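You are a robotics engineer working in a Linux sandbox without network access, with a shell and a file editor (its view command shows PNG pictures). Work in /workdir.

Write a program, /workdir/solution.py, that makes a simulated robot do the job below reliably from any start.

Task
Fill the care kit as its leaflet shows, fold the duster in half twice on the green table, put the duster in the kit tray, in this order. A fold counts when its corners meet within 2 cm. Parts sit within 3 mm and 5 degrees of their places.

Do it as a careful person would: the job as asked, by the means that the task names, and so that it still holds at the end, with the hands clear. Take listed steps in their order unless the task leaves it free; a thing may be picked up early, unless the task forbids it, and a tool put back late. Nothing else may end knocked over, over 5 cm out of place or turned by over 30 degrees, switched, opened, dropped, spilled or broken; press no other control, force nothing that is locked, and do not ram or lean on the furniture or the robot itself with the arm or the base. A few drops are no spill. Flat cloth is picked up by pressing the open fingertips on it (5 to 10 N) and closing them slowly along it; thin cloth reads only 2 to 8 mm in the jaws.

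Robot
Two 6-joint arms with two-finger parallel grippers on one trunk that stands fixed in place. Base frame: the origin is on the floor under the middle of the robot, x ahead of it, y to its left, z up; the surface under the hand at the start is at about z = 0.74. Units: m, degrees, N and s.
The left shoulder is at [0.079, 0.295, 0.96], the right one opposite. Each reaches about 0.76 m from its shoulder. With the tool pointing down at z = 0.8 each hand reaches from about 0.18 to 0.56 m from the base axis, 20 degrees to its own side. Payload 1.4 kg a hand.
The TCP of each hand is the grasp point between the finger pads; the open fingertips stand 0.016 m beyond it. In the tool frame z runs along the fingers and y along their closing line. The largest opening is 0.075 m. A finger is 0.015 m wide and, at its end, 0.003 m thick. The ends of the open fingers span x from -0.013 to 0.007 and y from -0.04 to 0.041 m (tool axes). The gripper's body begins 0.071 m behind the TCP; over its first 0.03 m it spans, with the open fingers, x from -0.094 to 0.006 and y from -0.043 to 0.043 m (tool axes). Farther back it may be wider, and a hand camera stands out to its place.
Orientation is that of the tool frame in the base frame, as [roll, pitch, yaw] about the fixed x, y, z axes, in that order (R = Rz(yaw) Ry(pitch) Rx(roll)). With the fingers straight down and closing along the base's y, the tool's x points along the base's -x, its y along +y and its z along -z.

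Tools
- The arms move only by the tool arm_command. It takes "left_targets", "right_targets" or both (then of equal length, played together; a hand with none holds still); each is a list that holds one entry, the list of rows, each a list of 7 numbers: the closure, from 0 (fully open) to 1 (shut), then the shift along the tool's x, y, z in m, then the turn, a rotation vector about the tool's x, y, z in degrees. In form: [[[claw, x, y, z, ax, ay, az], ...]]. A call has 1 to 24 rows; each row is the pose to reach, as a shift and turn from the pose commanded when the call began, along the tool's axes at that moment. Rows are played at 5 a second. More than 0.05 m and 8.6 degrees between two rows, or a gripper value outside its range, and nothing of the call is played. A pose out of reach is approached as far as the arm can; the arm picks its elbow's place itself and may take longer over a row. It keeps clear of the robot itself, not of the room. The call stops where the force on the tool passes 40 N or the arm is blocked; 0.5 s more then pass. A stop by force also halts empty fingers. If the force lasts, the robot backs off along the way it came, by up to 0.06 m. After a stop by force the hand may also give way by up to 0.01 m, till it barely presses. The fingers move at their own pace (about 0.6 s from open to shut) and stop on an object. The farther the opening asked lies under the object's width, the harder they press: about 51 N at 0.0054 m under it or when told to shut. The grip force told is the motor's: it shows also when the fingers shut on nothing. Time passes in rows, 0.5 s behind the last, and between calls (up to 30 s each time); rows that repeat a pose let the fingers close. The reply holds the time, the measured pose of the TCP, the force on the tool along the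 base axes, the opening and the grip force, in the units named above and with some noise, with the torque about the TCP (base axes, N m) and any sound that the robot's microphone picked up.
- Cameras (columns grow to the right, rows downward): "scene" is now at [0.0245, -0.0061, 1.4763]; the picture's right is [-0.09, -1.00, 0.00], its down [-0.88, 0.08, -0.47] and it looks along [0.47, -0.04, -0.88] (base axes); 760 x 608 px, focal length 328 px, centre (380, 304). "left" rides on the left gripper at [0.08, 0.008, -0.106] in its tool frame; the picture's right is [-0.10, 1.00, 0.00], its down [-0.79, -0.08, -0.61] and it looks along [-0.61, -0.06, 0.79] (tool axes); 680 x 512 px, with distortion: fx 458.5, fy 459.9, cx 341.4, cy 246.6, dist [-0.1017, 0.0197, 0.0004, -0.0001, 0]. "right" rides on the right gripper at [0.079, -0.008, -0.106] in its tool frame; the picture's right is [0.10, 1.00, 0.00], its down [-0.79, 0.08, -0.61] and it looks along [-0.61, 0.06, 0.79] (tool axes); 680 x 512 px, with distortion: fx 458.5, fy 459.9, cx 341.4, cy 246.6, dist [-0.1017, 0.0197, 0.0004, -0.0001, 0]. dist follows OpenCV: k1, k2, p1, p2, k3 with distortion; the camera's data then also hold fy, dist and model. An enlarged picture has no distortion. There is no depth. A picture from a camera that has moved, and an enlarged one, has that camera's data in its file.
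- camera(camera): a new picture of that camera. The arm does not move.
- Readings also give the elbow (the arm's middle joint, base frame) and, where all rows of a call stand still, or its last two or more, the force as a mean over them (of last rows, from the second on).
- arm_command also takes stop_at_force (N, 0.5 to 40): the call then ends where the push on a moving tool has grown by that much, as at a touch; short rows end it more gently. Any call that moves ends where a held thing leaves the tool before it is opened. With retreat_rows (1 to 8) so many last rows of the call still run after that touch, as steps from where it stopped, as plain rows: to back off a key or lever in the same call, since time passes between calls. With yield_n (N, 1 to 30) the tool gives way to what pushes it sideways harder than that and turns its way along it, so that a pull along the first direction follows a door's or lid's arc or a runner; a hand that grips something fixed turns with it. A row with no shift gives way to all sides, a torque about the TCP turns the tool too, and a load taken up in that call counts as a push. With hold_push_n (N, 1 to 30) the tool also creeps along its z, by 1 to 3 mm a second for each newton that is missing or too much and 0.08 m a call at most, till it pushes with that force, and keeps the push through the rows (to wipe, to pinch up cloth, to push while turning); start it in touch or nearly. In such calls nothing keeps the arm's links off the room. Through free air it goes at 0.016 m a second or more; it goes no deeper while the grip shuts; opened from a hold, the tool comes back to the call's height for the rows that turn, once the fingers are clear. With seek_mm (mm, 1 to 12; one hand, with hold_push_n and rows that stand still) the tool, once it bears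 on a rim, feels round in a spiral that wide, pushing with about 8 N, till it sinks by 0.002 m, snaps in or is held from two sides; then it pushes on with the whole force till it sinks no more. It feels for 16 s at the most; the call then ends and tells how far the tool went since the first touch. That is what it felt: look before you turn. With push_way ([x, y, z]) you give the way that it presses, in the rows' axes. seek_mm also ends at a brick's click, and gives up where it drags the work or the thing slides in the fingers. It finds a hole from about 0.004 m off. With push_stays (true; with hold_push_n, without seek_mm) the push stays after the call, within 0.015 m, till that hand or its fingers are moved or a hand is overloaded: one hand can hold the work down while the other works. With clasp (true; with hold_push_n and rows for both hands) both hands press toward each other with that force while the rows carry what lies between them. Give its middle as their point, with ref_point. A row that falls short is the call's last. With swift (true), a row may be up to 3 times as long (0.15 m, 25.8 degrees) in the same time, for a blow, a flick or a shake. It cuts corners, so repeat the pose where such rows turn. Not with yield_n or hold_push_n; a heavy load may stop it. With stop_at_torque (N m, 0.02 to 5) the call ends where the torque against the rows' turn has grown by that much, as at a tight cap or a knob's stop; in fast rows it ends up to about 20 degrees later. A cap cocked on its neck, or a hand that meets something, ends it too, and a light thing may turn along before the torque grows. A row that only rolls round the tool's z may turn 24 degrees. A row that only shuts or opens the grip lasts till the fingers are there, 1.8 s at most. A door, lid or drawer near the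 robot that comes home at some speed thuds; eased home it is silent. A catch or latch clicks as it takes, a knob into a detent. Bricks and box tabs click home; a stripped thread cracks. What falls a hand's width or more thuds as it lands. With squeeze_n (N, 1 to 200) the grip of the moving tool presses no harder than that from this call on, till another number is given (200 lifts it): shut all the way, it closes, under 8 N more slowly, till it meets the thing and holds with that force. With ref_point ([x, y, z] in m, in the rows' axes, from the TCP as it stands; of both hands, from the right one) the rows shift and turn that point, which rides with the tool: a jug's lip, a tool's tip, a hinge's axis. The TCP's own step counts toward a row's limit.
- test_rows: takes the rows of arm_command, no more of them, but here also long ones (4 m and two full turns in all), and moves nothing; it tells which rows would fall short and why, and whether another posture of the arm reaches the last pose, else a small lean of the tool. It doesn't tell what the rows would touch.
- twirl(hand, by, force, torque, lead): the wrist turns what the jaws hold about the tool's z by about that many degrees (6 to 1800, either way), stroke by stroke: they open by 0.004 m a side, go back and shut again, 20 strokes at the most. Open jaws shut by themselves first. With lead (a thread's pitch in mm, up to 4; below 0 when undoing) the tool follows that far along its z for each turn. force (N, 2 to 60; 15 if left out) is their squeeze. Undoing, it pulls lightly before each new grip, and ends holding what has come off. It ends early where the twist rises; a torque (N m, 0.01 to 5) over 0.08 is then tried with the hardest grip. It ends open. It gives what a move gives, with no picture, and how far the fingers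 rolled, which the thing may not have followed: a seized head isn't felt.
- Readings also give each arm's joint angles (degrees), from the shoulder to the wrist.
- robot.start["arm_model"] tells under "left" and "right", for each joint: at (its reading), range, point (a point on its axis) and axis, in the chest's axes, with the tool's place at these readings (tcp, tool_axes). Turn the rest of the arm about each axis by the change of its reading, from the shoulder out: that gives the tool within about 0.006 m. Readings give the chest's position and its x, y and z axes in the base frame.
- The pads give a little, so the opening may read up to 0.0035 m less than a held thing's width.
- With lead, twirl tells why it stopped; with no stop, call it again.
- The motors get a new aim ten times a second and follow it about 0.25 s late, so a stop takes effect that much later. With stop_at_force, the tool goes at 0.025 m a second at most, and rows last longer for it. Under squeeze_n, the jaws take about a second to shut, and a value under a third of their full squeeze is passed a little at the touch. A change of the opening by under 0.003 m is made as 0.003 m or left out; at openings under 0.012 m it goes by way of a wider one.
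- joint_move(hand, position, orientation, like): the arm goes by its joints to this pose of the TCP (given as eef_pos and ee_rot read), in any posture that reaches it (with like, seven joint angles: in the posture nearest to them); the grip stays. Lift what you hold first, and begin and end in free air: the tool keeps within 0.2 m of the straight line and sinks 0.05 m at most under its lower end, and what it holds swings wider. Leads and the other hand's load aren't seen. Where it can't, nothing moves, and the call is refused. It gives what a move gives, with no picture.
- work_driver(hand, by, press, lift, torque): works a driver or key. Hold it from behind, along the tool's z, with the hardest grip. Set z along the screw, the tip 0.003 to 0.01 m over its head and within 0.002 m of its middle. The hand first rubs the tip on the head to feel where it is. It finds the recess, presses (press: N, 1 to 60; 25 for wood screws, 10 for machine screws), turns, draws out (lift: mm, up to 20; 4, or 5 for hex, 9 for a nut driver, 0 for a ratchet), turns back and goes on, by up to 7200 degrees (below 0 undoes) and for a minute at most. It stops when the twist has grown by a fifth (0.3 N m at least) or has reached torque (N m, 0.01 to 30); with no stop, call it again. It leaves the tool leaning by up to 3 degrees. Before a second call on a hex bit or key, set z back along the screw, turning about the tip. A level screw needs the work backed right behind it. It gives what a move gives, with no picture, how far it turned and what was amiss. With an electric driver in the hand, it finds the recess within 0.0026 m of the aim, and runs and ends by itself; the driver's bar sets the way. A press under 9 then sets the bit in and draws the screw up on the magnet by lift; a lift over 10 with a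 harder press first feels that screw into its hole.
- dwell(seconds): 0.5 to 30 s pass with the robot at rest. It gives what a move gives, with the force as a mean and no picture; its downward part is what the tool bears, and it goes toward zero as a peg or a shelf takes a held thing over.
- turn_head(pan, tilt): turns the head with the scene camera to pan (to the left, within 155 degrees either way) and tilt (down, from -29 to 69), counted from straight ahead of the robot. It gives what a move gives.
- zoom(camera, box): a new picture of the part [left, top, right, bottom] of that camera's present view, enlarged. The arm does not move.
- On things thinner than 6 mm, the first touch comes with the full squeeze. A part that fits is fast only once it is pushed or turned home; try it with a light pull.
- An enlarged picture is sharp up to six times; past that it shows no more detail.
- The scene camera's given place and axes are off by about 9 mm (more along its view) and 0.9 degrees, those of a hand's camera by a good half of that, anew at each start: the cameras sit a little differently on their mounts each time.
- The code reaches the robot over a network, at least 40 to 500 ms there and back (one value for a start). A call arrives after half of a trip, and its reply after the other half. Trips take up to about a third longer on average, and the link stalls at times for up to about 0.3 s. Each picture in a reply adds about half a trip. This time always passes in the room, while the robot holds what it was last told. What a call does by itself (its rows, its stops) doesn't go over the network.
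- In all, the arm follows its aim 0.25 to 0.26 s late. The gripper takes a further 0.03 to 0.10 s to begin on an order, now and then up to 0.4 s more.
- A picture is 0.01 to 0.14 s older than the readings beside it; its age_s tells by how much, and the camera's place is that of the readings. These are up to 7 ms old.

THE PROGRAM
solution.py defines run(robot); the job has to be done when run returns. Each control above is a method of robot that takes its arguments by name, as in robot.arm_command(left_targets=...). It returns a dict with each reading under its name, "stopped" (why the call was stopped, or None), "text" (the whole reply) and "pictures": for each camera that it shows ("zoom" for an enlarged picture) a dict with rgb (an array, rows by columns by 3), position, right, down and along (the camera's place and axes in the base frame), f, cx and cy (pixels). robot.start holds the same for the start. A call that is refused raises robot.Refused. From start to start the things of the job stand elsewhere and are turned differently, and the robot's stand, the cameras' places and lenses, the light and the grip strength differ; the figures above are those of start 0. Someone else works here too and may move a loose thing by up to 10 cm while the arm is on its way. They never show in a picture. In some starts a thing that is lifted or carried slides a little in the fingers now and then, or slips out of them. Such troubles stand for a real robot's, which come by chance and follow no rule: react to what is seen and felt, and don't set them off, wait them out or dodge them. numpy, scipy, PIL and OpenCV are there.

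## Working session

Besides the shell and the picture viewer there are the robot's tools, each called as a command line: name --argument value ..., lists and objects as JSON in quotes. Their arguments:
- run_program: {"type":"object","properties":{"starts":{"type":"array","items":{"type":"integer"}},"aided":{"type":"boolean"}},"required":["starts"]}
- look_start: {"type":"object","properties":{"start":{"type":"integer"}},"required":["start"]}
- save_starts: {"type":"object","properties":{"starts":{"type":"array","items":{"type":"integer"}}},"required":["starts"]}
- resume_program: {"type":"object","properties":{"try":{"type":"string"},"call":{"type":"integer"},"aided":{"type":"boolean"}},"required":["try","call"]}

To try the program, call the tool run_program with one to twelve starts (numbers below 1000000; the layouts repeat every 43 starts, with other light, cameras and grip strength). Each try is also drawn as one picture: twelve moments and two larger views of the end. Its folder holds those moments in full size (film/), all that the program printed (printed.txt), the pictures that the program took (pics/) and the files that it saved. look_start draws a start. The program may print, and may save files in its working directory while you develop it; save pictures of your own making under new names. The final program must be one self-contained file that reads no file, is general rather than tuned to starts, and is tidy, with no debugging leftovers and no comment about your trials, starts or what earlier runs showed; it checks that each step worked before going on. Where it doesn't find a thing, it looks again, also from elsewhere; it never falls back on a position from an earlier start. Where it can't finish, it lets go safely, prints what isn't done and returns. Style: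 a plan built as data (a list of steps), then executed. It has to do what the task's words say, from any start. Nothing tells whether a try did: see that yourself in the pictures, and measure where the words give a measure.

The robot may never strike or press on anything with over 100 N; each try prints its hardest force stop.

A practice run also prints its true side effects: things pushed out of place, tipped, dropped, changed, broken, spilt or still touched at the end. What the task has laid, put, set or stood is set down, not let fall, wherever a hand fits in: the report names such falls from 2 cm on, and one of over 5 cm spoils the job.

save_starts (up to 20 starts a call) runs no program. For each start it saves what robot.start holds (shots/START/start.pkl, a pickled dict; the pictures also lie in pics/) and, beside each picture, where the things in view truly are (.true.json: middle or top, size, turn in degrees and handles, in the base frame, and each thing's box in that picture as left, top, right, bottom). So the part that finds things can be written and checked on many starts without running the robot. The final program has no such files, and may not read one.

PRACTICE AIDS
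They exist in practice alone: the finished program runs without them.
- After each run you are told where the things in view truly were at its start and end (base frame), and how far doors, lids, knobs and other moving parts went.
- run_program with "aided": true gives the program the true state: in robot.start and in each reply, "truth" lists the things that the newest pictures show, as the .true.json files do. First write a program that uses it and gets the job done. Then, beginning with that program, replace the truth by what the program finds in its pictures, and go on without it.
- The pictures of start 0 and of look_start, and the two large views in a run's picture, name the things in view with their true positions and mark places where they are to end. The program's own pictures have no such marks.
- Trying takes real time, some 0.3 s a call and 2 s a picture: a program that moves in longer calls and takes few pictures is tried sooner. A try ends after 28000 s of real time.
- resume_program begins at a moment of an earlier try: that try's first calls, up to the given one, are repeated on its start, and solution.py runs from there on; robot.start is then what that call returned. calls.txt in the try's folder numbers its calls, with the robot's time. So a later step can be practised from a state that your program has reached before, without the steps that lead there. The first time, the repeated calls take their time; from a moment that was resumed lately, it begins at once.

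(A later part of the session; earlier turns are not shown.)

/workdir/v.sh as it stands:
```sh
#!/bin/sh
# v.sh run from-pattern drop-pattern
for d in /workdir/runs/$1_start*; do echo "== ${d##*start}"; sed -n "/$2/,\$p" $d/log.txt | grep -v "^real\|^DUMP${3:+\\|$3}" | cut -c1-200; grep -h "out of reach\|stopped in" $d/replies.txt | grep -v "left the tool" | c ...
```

```bash
cd /workdir && ./v.sh 036 'VAR' '^over\|^laid\|^open\|^fold2\|room'; cat dev/xl.py dev/xk.py dev/x23.py dev/devx.py
```

```text
== 0
VAR {} {}
turned [[252, 90, 1], [574, 67, 1], [578, 67, 2], [260, 83, 2]] top 0.757 open 0.52
 pressed [[5.8, 5.4, -0.8], [4.7, -5.4, 0.5]] shut [[13.2, 10.6, -1.7], [13.7, -11.7, -0.4]] [0.0088, 0.002]
pinched [[283, 68, 13], [573, 68, 1], [575, 70, 2], [282, 61, 21]] top 0.761 open 0.47
 gath [31.8, -1.1, -3.2, 23.8]
  over SPREAD 129.8 far T-B [-1.1, 3.0] held T-B [2.1, -8.0] held-far [-78.2, -17.8]
 aim [130.7, 15.6, 0.0] side 0.9
  laid SPREAD 42.9 far T-B [-1.1, 3.0] held T-B [3.1, -7.9] held-far [-34.1, 5.9]
  open SPREAD 36.1 far T-B [-1.1, 4.0] held T-B [29.3, -19.5] held-far [9.9, 3.2]
  END SPREAD 34.7 far T-B [-1.1, 3.0] held T-B [18.1, -7.7] held-far [20.1, 21.8]
before [[486, 112, 3], [476, 85, 1], [475, 87, 1], [504, 104, 1]] top 0.763 open 0.3
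 in [-0.3, -2.5, -0.7] None
scooped [[485, 114, 3], [476, 87, 1], [474, 90, 1], [504, 106, 1]] top 0.763 open 0.29
 w 0.0018 moved [-0.3, 2.2]
  scooped SPREAD 34.7 far T-B [-1.1, 4.0] held T-B [19.1, -7.7] held-far [19.6, 21.3]
hang [[381, -214, 45], [309, -189, 6], [326, -179, 6], [375, -225, 40]] top 0.968 open 0.13
 hang [[33.0, -12.2, 20.7], [-38.5, 12.6, -18.3], [-21.6, 22.9, -18.3], [27.1, -23.3, 15.7]]
put [[444, -184, 6], [317, -187, 6], [343, -180, 6], [396, -221, 6]] top 0.795 open 0.24
  put SPREAD 127.0 far T-B [25.9, 7.4] held T-B [-48.4, -36.8] held-far [89.8, -19.0]
final [[445, -184, 6], [317, -187, 6], [344, -180, 6], [396, -221, 6]] top 0.794 open 0.25
  TRAY SPREAD 128.0 far T-B [26.9, 7.5] held T-B [-49.4, -36.8] held-far [89.8, -19.0]
right hand out of reach, approached as far as the arm can: row 17 (row 17: joint 4 at its end (1 is at the shoulder); short by 0.0
== 20
VAR {'sweep': 'direct', 'ts': 15, 'zs': 0.008} {'pin': True, 'gap': -0.001}
turned [[251, 84, 1], [573, 65, 1], [578, 67, 2], [257, 81, 2]] top 0.756 open 0.53
 pressed [[3.9, 7.5, 0.6], [6.5, -8.3, 1.4]] shut [[8.9, 15.9, -0.6], [13.3, -16.0, 1.5]] [0.0036, 0.0023]
pinched [[282, 68, 1], [569, 62, 1], [572, 64, 2], [282, 61, 1]] top 0.769 open 0.46
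 gath [31.7, -3.9, -5.9, 25.9]
  over SPREAD 123.9 far T-B [0.0, 5.0] held T-B [-0.0, -6.0] held-far [-83.0, 7.9]
 aim [131.8, -9.4, 0.0] side 10.2
  laid SPREAD 31.8 far T-B [0.0, 5.0] held T-B [1.0, -7.0] held-far [-29.5, 2.1]
  END SPREAD 23.2 far T-B [0.0, 5.0] held T-B [5.0, 7.0] held-far [17.5, -0.1]
before [[527, 59, 8], [512, 60, 1], [512, 65, 1], [532, 66, 11]] top 0.788 open 0.27
 in [2.5, -7.3, -0.7] None
scooped [[525, 62, 7], [511, 62, 1], [511, 67, 1], [532, 68, 11]] top 0.787 open 0.26
 w 0.0441 moved [-1.0, 2.3]
  scooped SPREAD 24.0 far T-B [0.0, 5.0] held T-B [7.0, 6.0] held-far [17.5, 0.4]
hang [[525, 64, 7], [511, 62, 1], [511, 67, 1], [531, 69, 11]] top 0.781 open 0.28
 hang [[5.5, -1.5, 2.0], [-8.5, -3.5, -4.0], [-8.5, 1.5, -4.0], [11.5, 3.4, 6.0]]
put [[525, 64, 7], [511, 62, 1], [511, 67, 1], [531, 69, 11]] top 0.781 open 0.28
  put SPREAD 23.4 far T-B [0.0, 5.0] held T-B [6.0, 5.0] held-far [17.0, 1.9]
final [[525, 64, 7], [511, 62, 1], [511, 67, 1], [531, 69, 11]] top 0.781 open 0.28
  TRAY SPREAD 23.4 far T-B [0.0, 5.0] held T-B [6.0, 5.0] held-far [17.0, 1.9]
stopped in row 2 (right hand): the force on the tool passed its limit at 40 N (the readings are from after the stop); the commande
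right hand out of reach, approached as far as the arm can: row 12 (row 12: the arm can't take that pose from this posture; short b
right hand out of reach, approached as far as the arm can: row 2 (row 2: joint 4 at its end (1 is at the shoulder); short by 0.021
== 26
VAR {'sweep': 'direct', 'ts': 0} {'reach': 0.035}
turned [[300, 108, 1], [356, -33, 18], [346, -54, 6], [314, 106, 2]] top 0.806 open 0.3
 pressed [[5.5, 10.0, -0.4], [0.7, -1.2, -0.5]] shut [[5.3, 15.9, -0.8], [11.7, -5.3, -1.4]] [0.0016, 0.0018]
pinched [[322, 98, 0], [357, -33, 18], [346, -54, 6], [327, 94, 2]] top 0.787 open 0.27
 gath [24.1, 0.9, 0.0, 17.2]
  over SPREAD 148.3 far T-B [-10.8, -20.1] held T-B [12.0, -3.9] held-far [47.5, 96.5]
 aim [-18.4, -130.1, 0.0] side 13.7
  laid SPREAD 56.2 far T-B [-10.8, -21.1] held T-B [14.0, -1.8] held-far [-43.6, 13.0]
  END SPREAD 122.5 far T-B [23.2, -18.7] held T-B [3.1, -10.0] held-far [-86.6, 52.6]
before [[308, -18, 30], [385, -66, 16], [408, -85, 6], [311, -28, 13]] top 0.783 open 0.29
 in [4.8, 2.0, 2.2] None
scooped [[296, -10, 24], [382, -60, 17], [406, -79, 6], [304, -23, 13]] top 0.793 open 0.26
 w 0.0028 moved [-6.1, 6.2]
  scooped SPREAD 130.8 far T-B [24.2, -18.7] held T-B [8.1, -12.9] held-far [-93.6, 53.0]
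hang [[366, -173, 6], [437, -251, 64], [456, -254, 57], [331, -280, 1]] top 0.953 open 0.16
 hang [[-31.5, 66.7, -26.0], [39.4, -11.6, 32.0], [58.4, -14.4, 25.0], [-66.3, -40.7, -31.0]]
put [[374, -195, 16], [478, -276, 1], [480, -277, 14], [332, -294, 12]] top 0.79 open 0.28
  put SPREAD 148.8 far T-B [2.0, -1.0] held T-B [-41.9, -99.5] held-far [-125.9, 32.6]
final [[378, -196, 24], [478, -276, 1], [480, -277, 13], [331, -292, 11]] top 0.788 open 0.3
  TRAY SPREAD 149.6 far T-B [2.0, -1.0] held T-B [-47.0, -96.5] held-far [-124.4, 33.2]
stopped in row 4 (right hand): the force on the tool passed its limit at 65 N (the readings are from after the stop); the commande
stopped in row 9 (right hand): the force on the tool passed its limit at 40 N (the readings are from after the stop); the commande
== 28
VAR {'zs': 0.003, 'ts': -45} {'gap': -0.001, 'theta': 48}
turned [[262, 88, 1], [581, 60, 1], [586, 62, 2], [267, 83, 2]] top 0.756 open 0.52
 pressed [[4.4, 7.2, -0.2], [6.5, -8.0, 0.3]] shut [[9.9, 15.9, -1.2], [15.8, -15.9, 0.3]] [0.0022, 0.0018]
pinched [[295, 70, 1], [578, 59, 1], [582, 60, 2], [295, 64, 1]] top 0.77 open 0.46
 gath [34.3, -2.9, -3.8, 29.4]
  over SPREAD 123.1 far T-B [3.0, 2.0] held T-B [-0.0, -6.0] held-far [-85.5, -5.9]
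 aim [132.7, 2.9, 0.0] side 9.3
  laid SPREAD 32.6 far T-B [3.0, 2.0] held T-B [-1.0, -7.0] held-far [-30.0, 3.5]
  open SPREAD 30.2 far T-B [3.0, 2.0] held T-B [29.0, -6.0] held-far [11.0, -1.0]
  END SPREAD 33.9 far T-B [3.0, 3.0] held T-B [14.0, -8.0] held-far [23.5, 4.5]
before [[509, 82, 7], [491, 72, 1], [494, 75, 1], [523, 74, 12]] top 0.767 open 0.27
 in [0.1, -1.1, 0.2] None
scooped [[507, 94, 8], [488, 85, 1], [490, 88, 2], [520, 87, 12]] top 0.769 open 0.27
 w 0.0017 moved [-3.0, 12.8]
  scooped SPREAD 33.9 far T-B [2.0, 3.0] held T-B [13.0, -7.0] held-far [24.5, 4.0]
hang [[479, 29, 3], [458, 71, 1], [460, 75, 2], [506, -21, 11]] top 0.9 open 0.16
 hang [[3.2, -9.5, -1.2], [-17.7, 32.5, -3.2], [-15.7, 36.5, -2.2], [30.2, -59.5, 6.8]]
put [[435, -192, 21], [367, -138, 1], [372, -137, 6], [455, -208, 24]] top 0.775 open 0.29
  put SPREAD 114.8 far T-B [5.0, 1.0] held T-B [20.0, -16.0] held-far [75.4, -62.6]
final [[435, -192, 21], [367, -138, 1], [371, -137, 6], [455, -208, 24]] top 0.773 open 0.3
  TRAY SPREAD 114.8 far T-B [4.0, 1.0] held T-B [20.0, -16.0] held-far [75.9, -62.6]
right hand out of reach, approached as far as the arm can: row 15 (row 15: joint 4 at its end (1 is at the shoulder); short by 0.0
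right hand out of reach, approached as far as the arm can: row 2 (row 2: joint 4 at its end (1 is at the shoulder); short by 0.035
== 30
VAR {'zs': 0.009} {'pin': True, 'reach': 0.035, 'theta': 48}
turned [[248, 84, 1], [567, 72, 1], [572, 73, 2], [254, 81, 2]] top 0.759 open 0.52
 pressed [[2.1, 4.9, -0.7], [5.6, -6.2, 4.3]] shut [[7.4, 14.0, -1.8], [14.8, -14.3, 4.4]] [0.0036, 0.0017]
pinched [[283, 68, 1], [565, 69, 1], [569, 69, 2], [282, 65, 12]] top 0.768 open 0.47
 gath [35.7, -1.9, -2.8, 28.7]
  over SPREAD 184.0 far T-B [2.0, 1.0] held T-B [56.3, 106.3] held-far [-110.1, -62.2]
 aim [133.0, 7.8, 0.0] side 10.8
  laid SPREAD 133.4 far T-B [2.0, 1.0] held T-B [88.6, 69.5] held-far [-68.3, -34.4]
  open SPREAD 133.9 far T-B [3.0, 1.0] held T-B [109.6, 66.7] held-far [-62.3, -27.9]
  END SPREAD 115.0 far T-B [3.0, 0.0] held T-B [111.0, 6.7] held-far [-58.0, 3.6]
before [[397, 46, 3], [509, 45, 1], [512, 45, 2], [508, 52, 10]] top 0.767 open 0.27
 in [2.5, 0.9, -3.0] None
scooped [[399, 57, 14], [509, 44, 1], [512, 43, 2], [507, 50, 10]] top 0.769 open 0.25
 w 0.0019 moved [0.2, 1.5]
  scooped SPREAD 114.5 far T-B [3.0, -1.0] held T-B [108.0, -6.3] held-far [-57.6, 9.6]
hang [[402, -116, 34], [327, -20, 1], [328, -20, 1], [398, -118, 35]] top 0.919 open 0.15
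 hang [[38.0, -47.8, 16.2], [-36.5, 48.8, -16.8], [-35.5, 48.8, -16.8], [34.1, -49.8, 17.2]]
put [[427, -146, 13], [306, -49, 7], [309, -51, 7], [396, -144, 21]] top 0.793 open 0.25
  put SPREAD 155.0 far T-B [3.0, -2.0] held T-B [-31.0, 2.8] held-far [103.6, -94.9]
final [[428, -146, 12], [306, -49, 6], [308, -51, 6], [396, -143, 21]] top 0.791 open 0.26
  TRAY SPREAD 155.8 far T-B [2.0, -2.0] held T-B [-32.0, 3.8] held-far [104.6, -94.4]
right hand out of reach, approached as far as the arm can: row 17 (row 17: joint 4 at its end (1 is at the shoulder); short by 0.0
== 8
VAR {'ts': 0, 'ws': 0, 'zs': 0.006} {'pin': True}
turned [[254, 89, 1], [572, 60, 1], [575, 62, 2], [260, 85, 2]] top 0.756 open 0.52
 pressed [[3.0, 6.4, -0.4], [3.8, -6.3, 0.7]] shut [[6.3, 15.5, -0.9], [12.8, -13.6, 0.5]] [0.0021, 0.0018]
pinched [[285, 72, 1], [565, 48, 1], [567, 49, 2], [283, 68, 17]] top 0.763 open 0.46
 gath [32.2, -6.0, -7.0, 24.3]
  over SPREAD 136.1 far T-B [-6.0, 5.0] held T-B [6.0, -6.0] held-far [-89.0, -0.0]
 aim [139.6, -3.2, 0.0] side 8.9
  laid SPREAD 34.7 far T-B [-6.0, 5.0] held T-B [7.0, -6.0] held-far [-26.5, 0.6]
  open SPREAD 36.5 far T-B [-6.0, 5.0] held T-B [26.9, -16.1] held-far [-16.5, -3.4]
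  END SPREAD 34.9 far T-B [-7.0, 4.0] held T-B [18.0, -4.1] held-far [21.5, -4.1]
before [[492, 74, 4], [483, 74, 1], [476, 78, 2], [510, 70, 1]] top 0.78 open 0.26
 in [-1.6, 0.0, 2.4] None
scooped [[496, 72, 4], [484, 70, 1], [478, 75, 2], [511, 71, 1]] top 0.773 open 0.24
 w 0.0021 moved [2.0, -2.0]
  scooped SPREAD 33.3 far T-B [-6.0, 5.0] held T-B [15.0, -1.1] held-far [22.5, -1.1]
hang [[497, 23, 17], [492, -17, 12], [480, -4, 6], [511, 25, 16]] top 0.903 open 0.1
 hang [[2.1, 16.2, 4.2], [-3.1, -23.7, -0.8], [-15.1, -10.7, -6.8], [16.1, 18.2, 3.2]]
put [[451, -212, 7], [448, -226, 6], [434, -218, 7], [465, -216, 6]] top 0.785 open 0.24
  put SPREAD 31.1 far T-B [-14.0, 8.1] held T-B [14.0, -4.1] held-far [17.0, 7.9]
final [[450, -209, 7], [448, -225, 6], [434, -218, 7], [465, -215, 6]] top 0.789 open 0.26
  TRAY SPREAD 31.2 far T-B [-14.0, 7.1] held T-B [15.0, -6.1] held-far [16.6, 9.4]
right hand out of reach, approached as far as the arm can: row 15 (row 15: joint 4 at its end (1 is at the shoulder); short by 0.0
right hand out of reach, approached as far as the arm can: row 1 (row 1: joint 4 at its end (1 is at the shoulder); short by 0.01 
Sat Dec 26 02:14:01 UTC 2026
def flip(c,a0=-.002,w=.039,force=13,ia=.013,ic=.017,lean=28,pull=.008,tilt=25,grip=.032,zl=.008,sweep='shovel',zs=.005,ws=.03,ts=-35):
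    R,Lf=c.right,c.left; Cl,O,n,u=near_end(c); C=cloth(c,'turned'); h=bearing(u); O=at_height(C[0],TABLE_Z); d=a0+w/2
    got=gather(c,{R:tip_pose(Cl+n*(d-.002)+u*ic,h,lean),Lf:tip_pose(O+n*(d-.003)-u*ia,h+180,lean)},w,force,Lf)
    M=at_height((got[R]+got[Lf])/2,TABLE_Z); half=norm(flat(got[R]-got[Lf]))/2+pull
    D=cloth(c,'pinched',M+n*.1,.22); print(' gath',mm((D-C)@n)); c.from_hand(Lf,(200,90,480,300)); side=(D[[0,3]].mean(0)-got[Lf])@u
    def P(x,z,t,o=np.zeros(3)):
        return next((Q for Q in (face_poses(M+n*x+UP*z+o,u,half,t-k,lean,c) for k in range(0,50,4)) if min(a.leeway(p) for a,p in Q.items())>.012))
    W=[P(0,.03,-5),P(-.01,.10,-15),P(-.01,.18,-5),P(.03,.15,5),P(.08,.10,20)]
    follow(c,W,step=.015); D=cloth(c,'over',M+n*.1,.18); pairs('over',D)
    o=flat(D[[1,2]].mean(0)-(M+u*(half+side)))-n*(grip-.004); print(' aim',mm(o),'side',mm(side))
    W=[P(-.012,.04,tilt,o),P(0,zl,tilt,o)]
    follow(c,W,step=.008); pairs('laid',cloth(c,'laid',M+n*.1,.15))
    def low(x,t,w): # near fingertip at height zs
        return P(x+w/2*np.cos(np.radians(t)),zs-w/2*np.sin(np.radians(t)),t,o)
    if sweep=='direct':
        c.play({a:[(a.aim(W[-1][a].toward(low(0,ts,ws)[a],k)),ws*k) for k in (.2,.4,.6,.8,1,1)] for a in c.arms},limp=True)
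    else:
        c.play({a:[(a.aim(p.shifted(n*.016*k+UP*.012*k)),.032*k) for k in (.2,.4,.6,.8,1)] for a,p in W[-1].items()},limp=True)
        follow(c,[P(.02,.05,tilt*.5,o)],step=.01); c.grip(c.arms,ws); pairs('open',cloth(c,'open',M+n*.1,.15))
        S=low(-.038,ts,ws); follow(c,[{a:p.shifted(UP*.035) for a,p in S.items()},S],step=.015); c.settle(S,tries=2)
    c.from_hand(Lf,(130,60,550,376)); follow(c,[low(.012,ts,ws)],step=.007); c.from_hand(Lf,(130,60,550,376)); follow(c,[low(.045,ts,ws)],step=.007); c.from_hand(Lf,(130,60,550,376))
    c.move({a:[a.drawn_in(a.pose.shifted(UP*.05))] for a in c.arms},step=.02,limp=True)
    clear(c,c.arms); C=cloth(c,'fold2',M+n*.09,.14); pairs('END',C); return C
def carry4(c,pin=False,theta=45,w=.05,reach=.024,frac=.5,gap=0.):
    R,Lf=c.right,c.left; c.survey_duster(); K=duster_corners(c.rim); mid=at_height(K.mean(0),TABLE_Z); e=unit(flat(K[2]-K[1])); u=np.cross(UP,e); C=cloth(c,'before',mid,.14)
    E=at_height(K[1]+(K[2]-K[1])*frac,TABLE_Z); t0,t1=ends(c.rim,E+u*.08,u); E=E+u*(.08+t0)
    if pin:
        c.grip([Lf],0); Q=tip_pose(E+u*.115,-90,35); c.travel(Lf,Q.shifted(UP*.03),height=.84); c.move({Lf:[Q.shifted(UP*.008)]},step=.01); c.grip([Lf],0,6,hold_push_n=3,push_way=(Lf.reading.axes.T@-UP).tolist())
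    c.grip([R],w); th=np.radians(theta); A=edge_axes(u,theta,-XX)
    P=placing(CLAMP,at_height(E+u*(reach+w/2*np.cos(th)),TABLE_Z+gap+(w/2+.0035)*np.sin(th)),A); out=P.shifted(-u*(reach+.012))
    c.travel(R,out.shifted(UP*.035),height=.84); c.move({R:[out.shifted(UP*.003)]},step=.02); c.settle({R:out},tries=2); c.from_hand(R,(130,60,550,376))
    c.move({R:[P,P]},step=.006); print(' in',mm(R.pose.at-P.at),c.stopped and c.stopped[:40]); c.from_hand(R,(130,60,550,376))
    G=placing(CLAMP,at_height(E+u*(reach+.002),TABLE_Z+.006),A); c.play({R:[(R.aim(P.toward(G,k)),w*(1-k)) for k in np.linspace(0,1,9)[1:]]+[(R.aim(G),0)]*2},limp=True)
    if pin: c.move({Lf:[Lf.pose.shifted(UP*.04)]},step=.01); c.park(Lf)
    D=cloth(c,'scooped',mid,.14); print(' w',R.width,'moved',mm((D-C).mean(0))[:2]); pairs('scooped',D); c.from_hand(R,(130,60,550,376))
    tray=np.array([c.table[0]-.146,c.table[1]-.266,.745]); here=G.outward(CLAMP); L=.155-reach; end=tray+[0,-.078+reach,.008]; H=.766+L+.02
    pose=lambda p,t:placing(CLAMP,p,edge_axes(Y,t,-XX)); top=at_height(end+Y*(L+.015),H)
    W=[pose(at_height(here+Y*.015,.785),40),pose(at_height(here+Y*.06,.84),20),pose(at_height(here+Y*.09,H),5),pose(top,5)]
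    V=[pose(at_height(top,.745+L+.004),8),pose(at_height(end+Y*(L*.5+.012),.745+L*.5),25),pose(end+Y*.015+UP*.006,38),pose(end,40)]
    print(' room',[round(R.leeway(p)*1e3) for p in W+V]); c.move({R:W},step=.012,limp=True); c.call('dwell',seconds=.5); D=cloth(c,'hang',tray+Y*.08+UP*.1,.18); print(' hang',mm(D-D.mean(0)))
    c.move({R:V},step=.008,limp=True); pairs('put',cloth(c,'put',tray,.16))
    unscoop(c,R,Y,w=.03); c.park(R); C=cloth(c,'final',tray,.16); pairs('TRAY',C)
def stage1(robot):
    s=layout(robot); c=cached(robot,s); c.rim=(np.array([[*LAY[s][:2],.74]]),None)
    facing1(c,tilt=30,sign=-1,inset=.025,lean=16,pull=.004,drag=.04,x=.175); spin2(c); return c,[0,8,30,26,20,28].index(s)
def pairs(tag,C): print(' ',tag,'SPREAD',spread(C),'far T-B',mm(C[2]-C[1])[:2],'held T-B',mm(C[3]-C[0])[:2],'held-far',mm((C[0]+C[3]-C[1]-C[2])/2)[:2])
def gather(c,poses,w,force,peek=None):
    arms=list(poses); c.grip(arms,w)
    for a,p in poses.items(): c.travel(a,p.shifted(-p.axes[:,2]*.04),height=.84)
    low={a:p.shifted(UP*.009) for a,p in poses.items()}
    c.move({a:[p] for a,p in low.items()},step=.01); c.settle(low)
    way=np.mean([a.reading.axes.T@-UP for a in poses],0).tolist(); off=lambda:[mm(a.pose.outward(TIP)-p.outward(TIP)) for a,p in poses.items()]
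    c.grip(arms,w,6,hold_push_n=force,push_way=way); A=off()
    if peek: c.from_hand(peek,(200,90,480,300))
    c.grip(arms,0,int(w/.0032),hold_push_n=force,push_way=way,limp=True); c.grip(arms,0,2,limp=True)
    print(' pressed',A,'shut',off(),[a.width for a in arms]); return {a:a.pose.outward(TIP) for a in arms}
def flip(c,a0=.0035,w=.034,force=15,ia=.018,ic=.022,lean=30,pull=.004,tilt=30,grip=.032,zl=.008,carry=True):
    R,Lf=c.right,c.left; Cl,O,n,u=near_end(c); C=cloth(c,'turned'); h=bearing(u); print(' outline-truth',mm(O-C[0])); O=at_height(C[0],TABLE_Z); d=a0+w/2
    got=gather(c,{R:tip_pose(Cl+n*d+u*ic,h,lean),Lf:tip_pose(O+n*d-u*ia,h+180,lean)},w,force,Lf)
    M=at_height((got[R]+got[Lf])/2,TABLE_Z); half=norm(flat(got[R]-got[Lf]))/2+pull
    D=cloth(c,'pinched',M+n*.1,.22); print(' gath',mm((D-C)@n)); c.from_hand(Lf,(200,90,480,300))
    def P(x,z,t,o=np.zeros(3)):
        return next((Q for Q in (face_poses(M+n*x+UP*z+o,u,half,t-k,lean,c) for k in range(0,50,4)) if min(a.leeway(p) for a,p in Q.items())>.012))
    W=[P(0,.03,-5),P(-.01,.10,-15),P(-.01,.18,-5),P(.03,.15,5),P(.08,.10,20)]; print(' room',[min(round(room(c,a,p)*1e3) for a,p in Q.items()) for Q in W])
    follow(c,W,step=.015); D=cloth(c,'over',M+n*.1,.18); pairs('over',D); c.from_hand(Lf)
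    o=flat(D[[1,2]].mean(0)-(M+u*(half+ia-.002)))-n*(grip-.004); print(' aim',mm(o))
    W=[P(-.012,.04,tilt,o),P(0,zl,tilt,o)]; print(' tilt',round(np.degrees(np.arcsin(abs(W[-1][R].axes[2,1])))))
    follow(c,W,step=.008); pairs('laid',cloth(c,'laid',M+n*.1,.15)); c.from_hand(Lf)
    Q=W[-1]; c.play({a:[(a.aim(p.shifted(n*.016*k+UP*.012*k)),.032*k) for k in (.2,.4,.6,.8,1,1)] for a,p in Q.items()},limp=True); pairs('open',cloth(c,'open',M+n*.1,.15)); c.from_hand(Lf)
    c.move({a:[a.drawn_in(a.pose.shifted(n*.02+UP*.012)),a.drawn_in(a.pose.shifted(n*.02+UP*.05))] for a in c.arms},step=.008,limp=True)
    clear(c,c.arms); C=cloth(c,'fold2',M+n*.09,.14); pairs('END',C); return C
def experiment(robot):
    c,i=stage1(robot)
    J,K=[(dict(),dict()),(dict(ts=0,ws=0,zs=.006),dict(pin=True)),(dict(zs=.009),dict(pin=True,reach=.035,theta=48)),(dict(sweep='direct',ts=0),dict(reach=.035)),(dict(sweep='direct',ts=15,zs=.008),dict(pin=True,gap=-.001)),(dict(zs=.003,ts=-45),dict(gap=-.001,theta=48))][i]; print('VAR',J,K)
    flip(c,**J); carry4(c,**K)

import pickle, time
np.set_printoptions(precision=3,suppress=True,linewidth=170)
LAY={0: [0.423, 0.032, 0.535, -0.02], 1: [0.499, -0.004, 0.585, -0.07], 2: [0.413, 0.119, 0.535, 0.08], 3: [0.499, 0.02, 0.585, -0.02], 4: [0.439, 0.134, 0.535, 0.08], 5: [0.474, 0.029, 0.585, -0.02], 6: [0.479, 0.073, 0.585, 0.03], 7: [0.445, -0.034, 0.535, -0.07], 8: [0.434, 0.024, 0.535, -0.02], 9: [0.51, 0.149, 0.585, 0.08], 10: [0.489, 0.084, 0.585, 0.03], 11: [0.488, -0.079, 0.585, -0.12], 12: [0.475, -0.006, 0.585, -0.07], 13: [0.467, 0.133, 0.585, 0.08], 14: [0.537, 0.109, 0.635, 0.03], 15: [0.488, 0.064, 0.585, 0.03], 16: [0.4, 0.08, 0.485, 0.03], 17: [0.524, 0.063, 0.635, 0.03], 18: [0.504, 0.03, 0.585, -0.02], 19: [0.426, -0.011, 0.535, -0.07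], 20: [0.42, 0.011, 0.535, -0.02], 21: [0.408, 0.133, 0.535, 0.08], 22: [0.378, 0.077, 0.485, 0.03], 23: [0.506, -0.032, 0.585, -0.07], 24: [0.457, 0.019, 0.585, -0.02], 25: [0.465, 0.018, 0.585, -0.02], 26: [0.427, -0.013, 0.535, -0.07], 27: [0.459, -0.087, 0.585, -0.12], 28: [0.435, 0.049, 0.535, -0.02], 29: [0.549, 0.019, 0.635, -0.02], 30: [0.452, 0.068, 0.535, 0.03], 31: [0.47, -0.03, 0.585, -0.07], 32: [0.539, 0.084, 0.635, 0.03], 33: [0.536, -0.031, 0.635, -0.07], 34: [0.5, 0.069, 0.585, 0.03], 35: [0.533, 0.014, 0.635, -0.02], 36: [0.497, 0.062, 0.585, 0.03], 37: [0.484, 0.116, 0.585, 0.03], 38: [0.487, 0.066, 0.585, 0.03], 39: [0.503, 0.123, 0.585, 0.08], 40: [0.422, -0.031, 0.535, -0.07], 41: [0.469, 0.074, 0.585, 0.03], 42: [0.528, 0.115, 0.635, 0.08]}
def layout(robot):
    T=robot.start['truth']; k=[t for t in T if t['name']=='duster'][0]['centre'][:2]+[t for t in T if t['name']=='green table'][0]['top'][:2]
    return min(LAY,key=lambda s:norm(np.subtract(LAY[s],k)))
def to_map(c,P):
    t=c.true_table; return (np.array(P,float)-[t[0],t[1],0])@about_z(np.degrees(c.table[2])).T+[c.table[0],c.table[1],0]
def setup(robot,arms=(0,1)):
    c=Cell(robot); c.true_table=[t for t in robot.start['truth'] if t['name']=='green table'][0]['top']
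    c.survey_table(); c.survey_duster()
    for i in arms: c.calibrate(c.arms[i])
    return c
def shot(c,at,w=0.25):
    half=np.array([1,.8])*w*1000*c.head.pixels_per_mm(at); m=c.head.project(at)
    return c.robot.zoom(camera='scene',box=[int(v) for v in np.r_[m-half,m+half]])['truth']
def cloth(c,tag,at=None,w=.25):
    T=shot(c,c.rim[0].mean(0) if at is None else at,w); t=[t for t in T if t['name']=='duster'][0]; C=to_map(c,t['own_corners'])
    print(tag,(C*1e3-[0,0,740]).round().astype(int).tolist(),'top',t['top_z'],'open',t['lies_open']); return C
def mm(v): return (np.asarray(v)*1e3).round(1).tolist()
import builtins, traceback
_log=open('log.txt','w')
def print(*a): builtins.print(*a,file=_log,flush=True)
class Proxy:
    def __init__(s,r): s.r=r; s.start=r.start; s.Refused=r.Refused; s.f=open('replies.txt','w'); s.n=0
    def __getattr__(s,name):
        def call(**k):
            r=getattr(s.r,name)(**k); s.n+=1
            s.f.write(f"#{s.n} {name} { {a:(len(b[0]) if 'targets' in a else b) for a,b in k.items()} }\n")
            if name not in('camera','zoom'): s.f.write(r['text']+'\n')
            s.f.flush(); return r
        return call
def run(robot):
    t0=time.time()
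    try: experiment(Proxy(robot))
    except Exception: print(traceback.format_exc()[-600:])
    print('real',round(time.time()-t0))
def dump(c,name):
    c.call('dwell',seconds=.5); print('DUMP',name,c.robot.n)
    slim=lambda v:{k:x for k,x in v.__dict__.items() if k not in('rgb','smooth','tones')}
    pickle.dump(dict(arms=[(a.bias,a.doubt,a.opening) for a in c.arms],head=slim(c.head),rest={k:v for k,v in c.__dict__.items() if k not in('robot','left','right','arms','head')}),open(name+'.pkl','wb'))
def restore(robot,path):
    S=pickle.load(open(path,'rb')); c=Cell(robot); c.__dict__.update(S['rest']); c.head=object.__new__(View); c.head.__dict__.update(S['head'])
    for a,(b,d,o) in zip(c.arms,S['arms']): a.bias,a.doubt,a.opening=b,d,o
    return c
def next_job():
    import json; Q=json.load(open('/workdir/dev/queue.json')); json.dump(Q[1:],open('/workdir/dev/queue.json','w')); print('JOB',Q[0]); return Q[0]
def cached(robot,s,run='033',name='fold2'):
    c=restore(robot,f'/workdir/runs/{run}_start{s}/{name}.pkl'); c.left.opening=c.right.opening=WIDEST
    c.park(c.left); c.park(c.right); c.call('turn_head',pan=0,tilt=HEAD_TILT); return c
```

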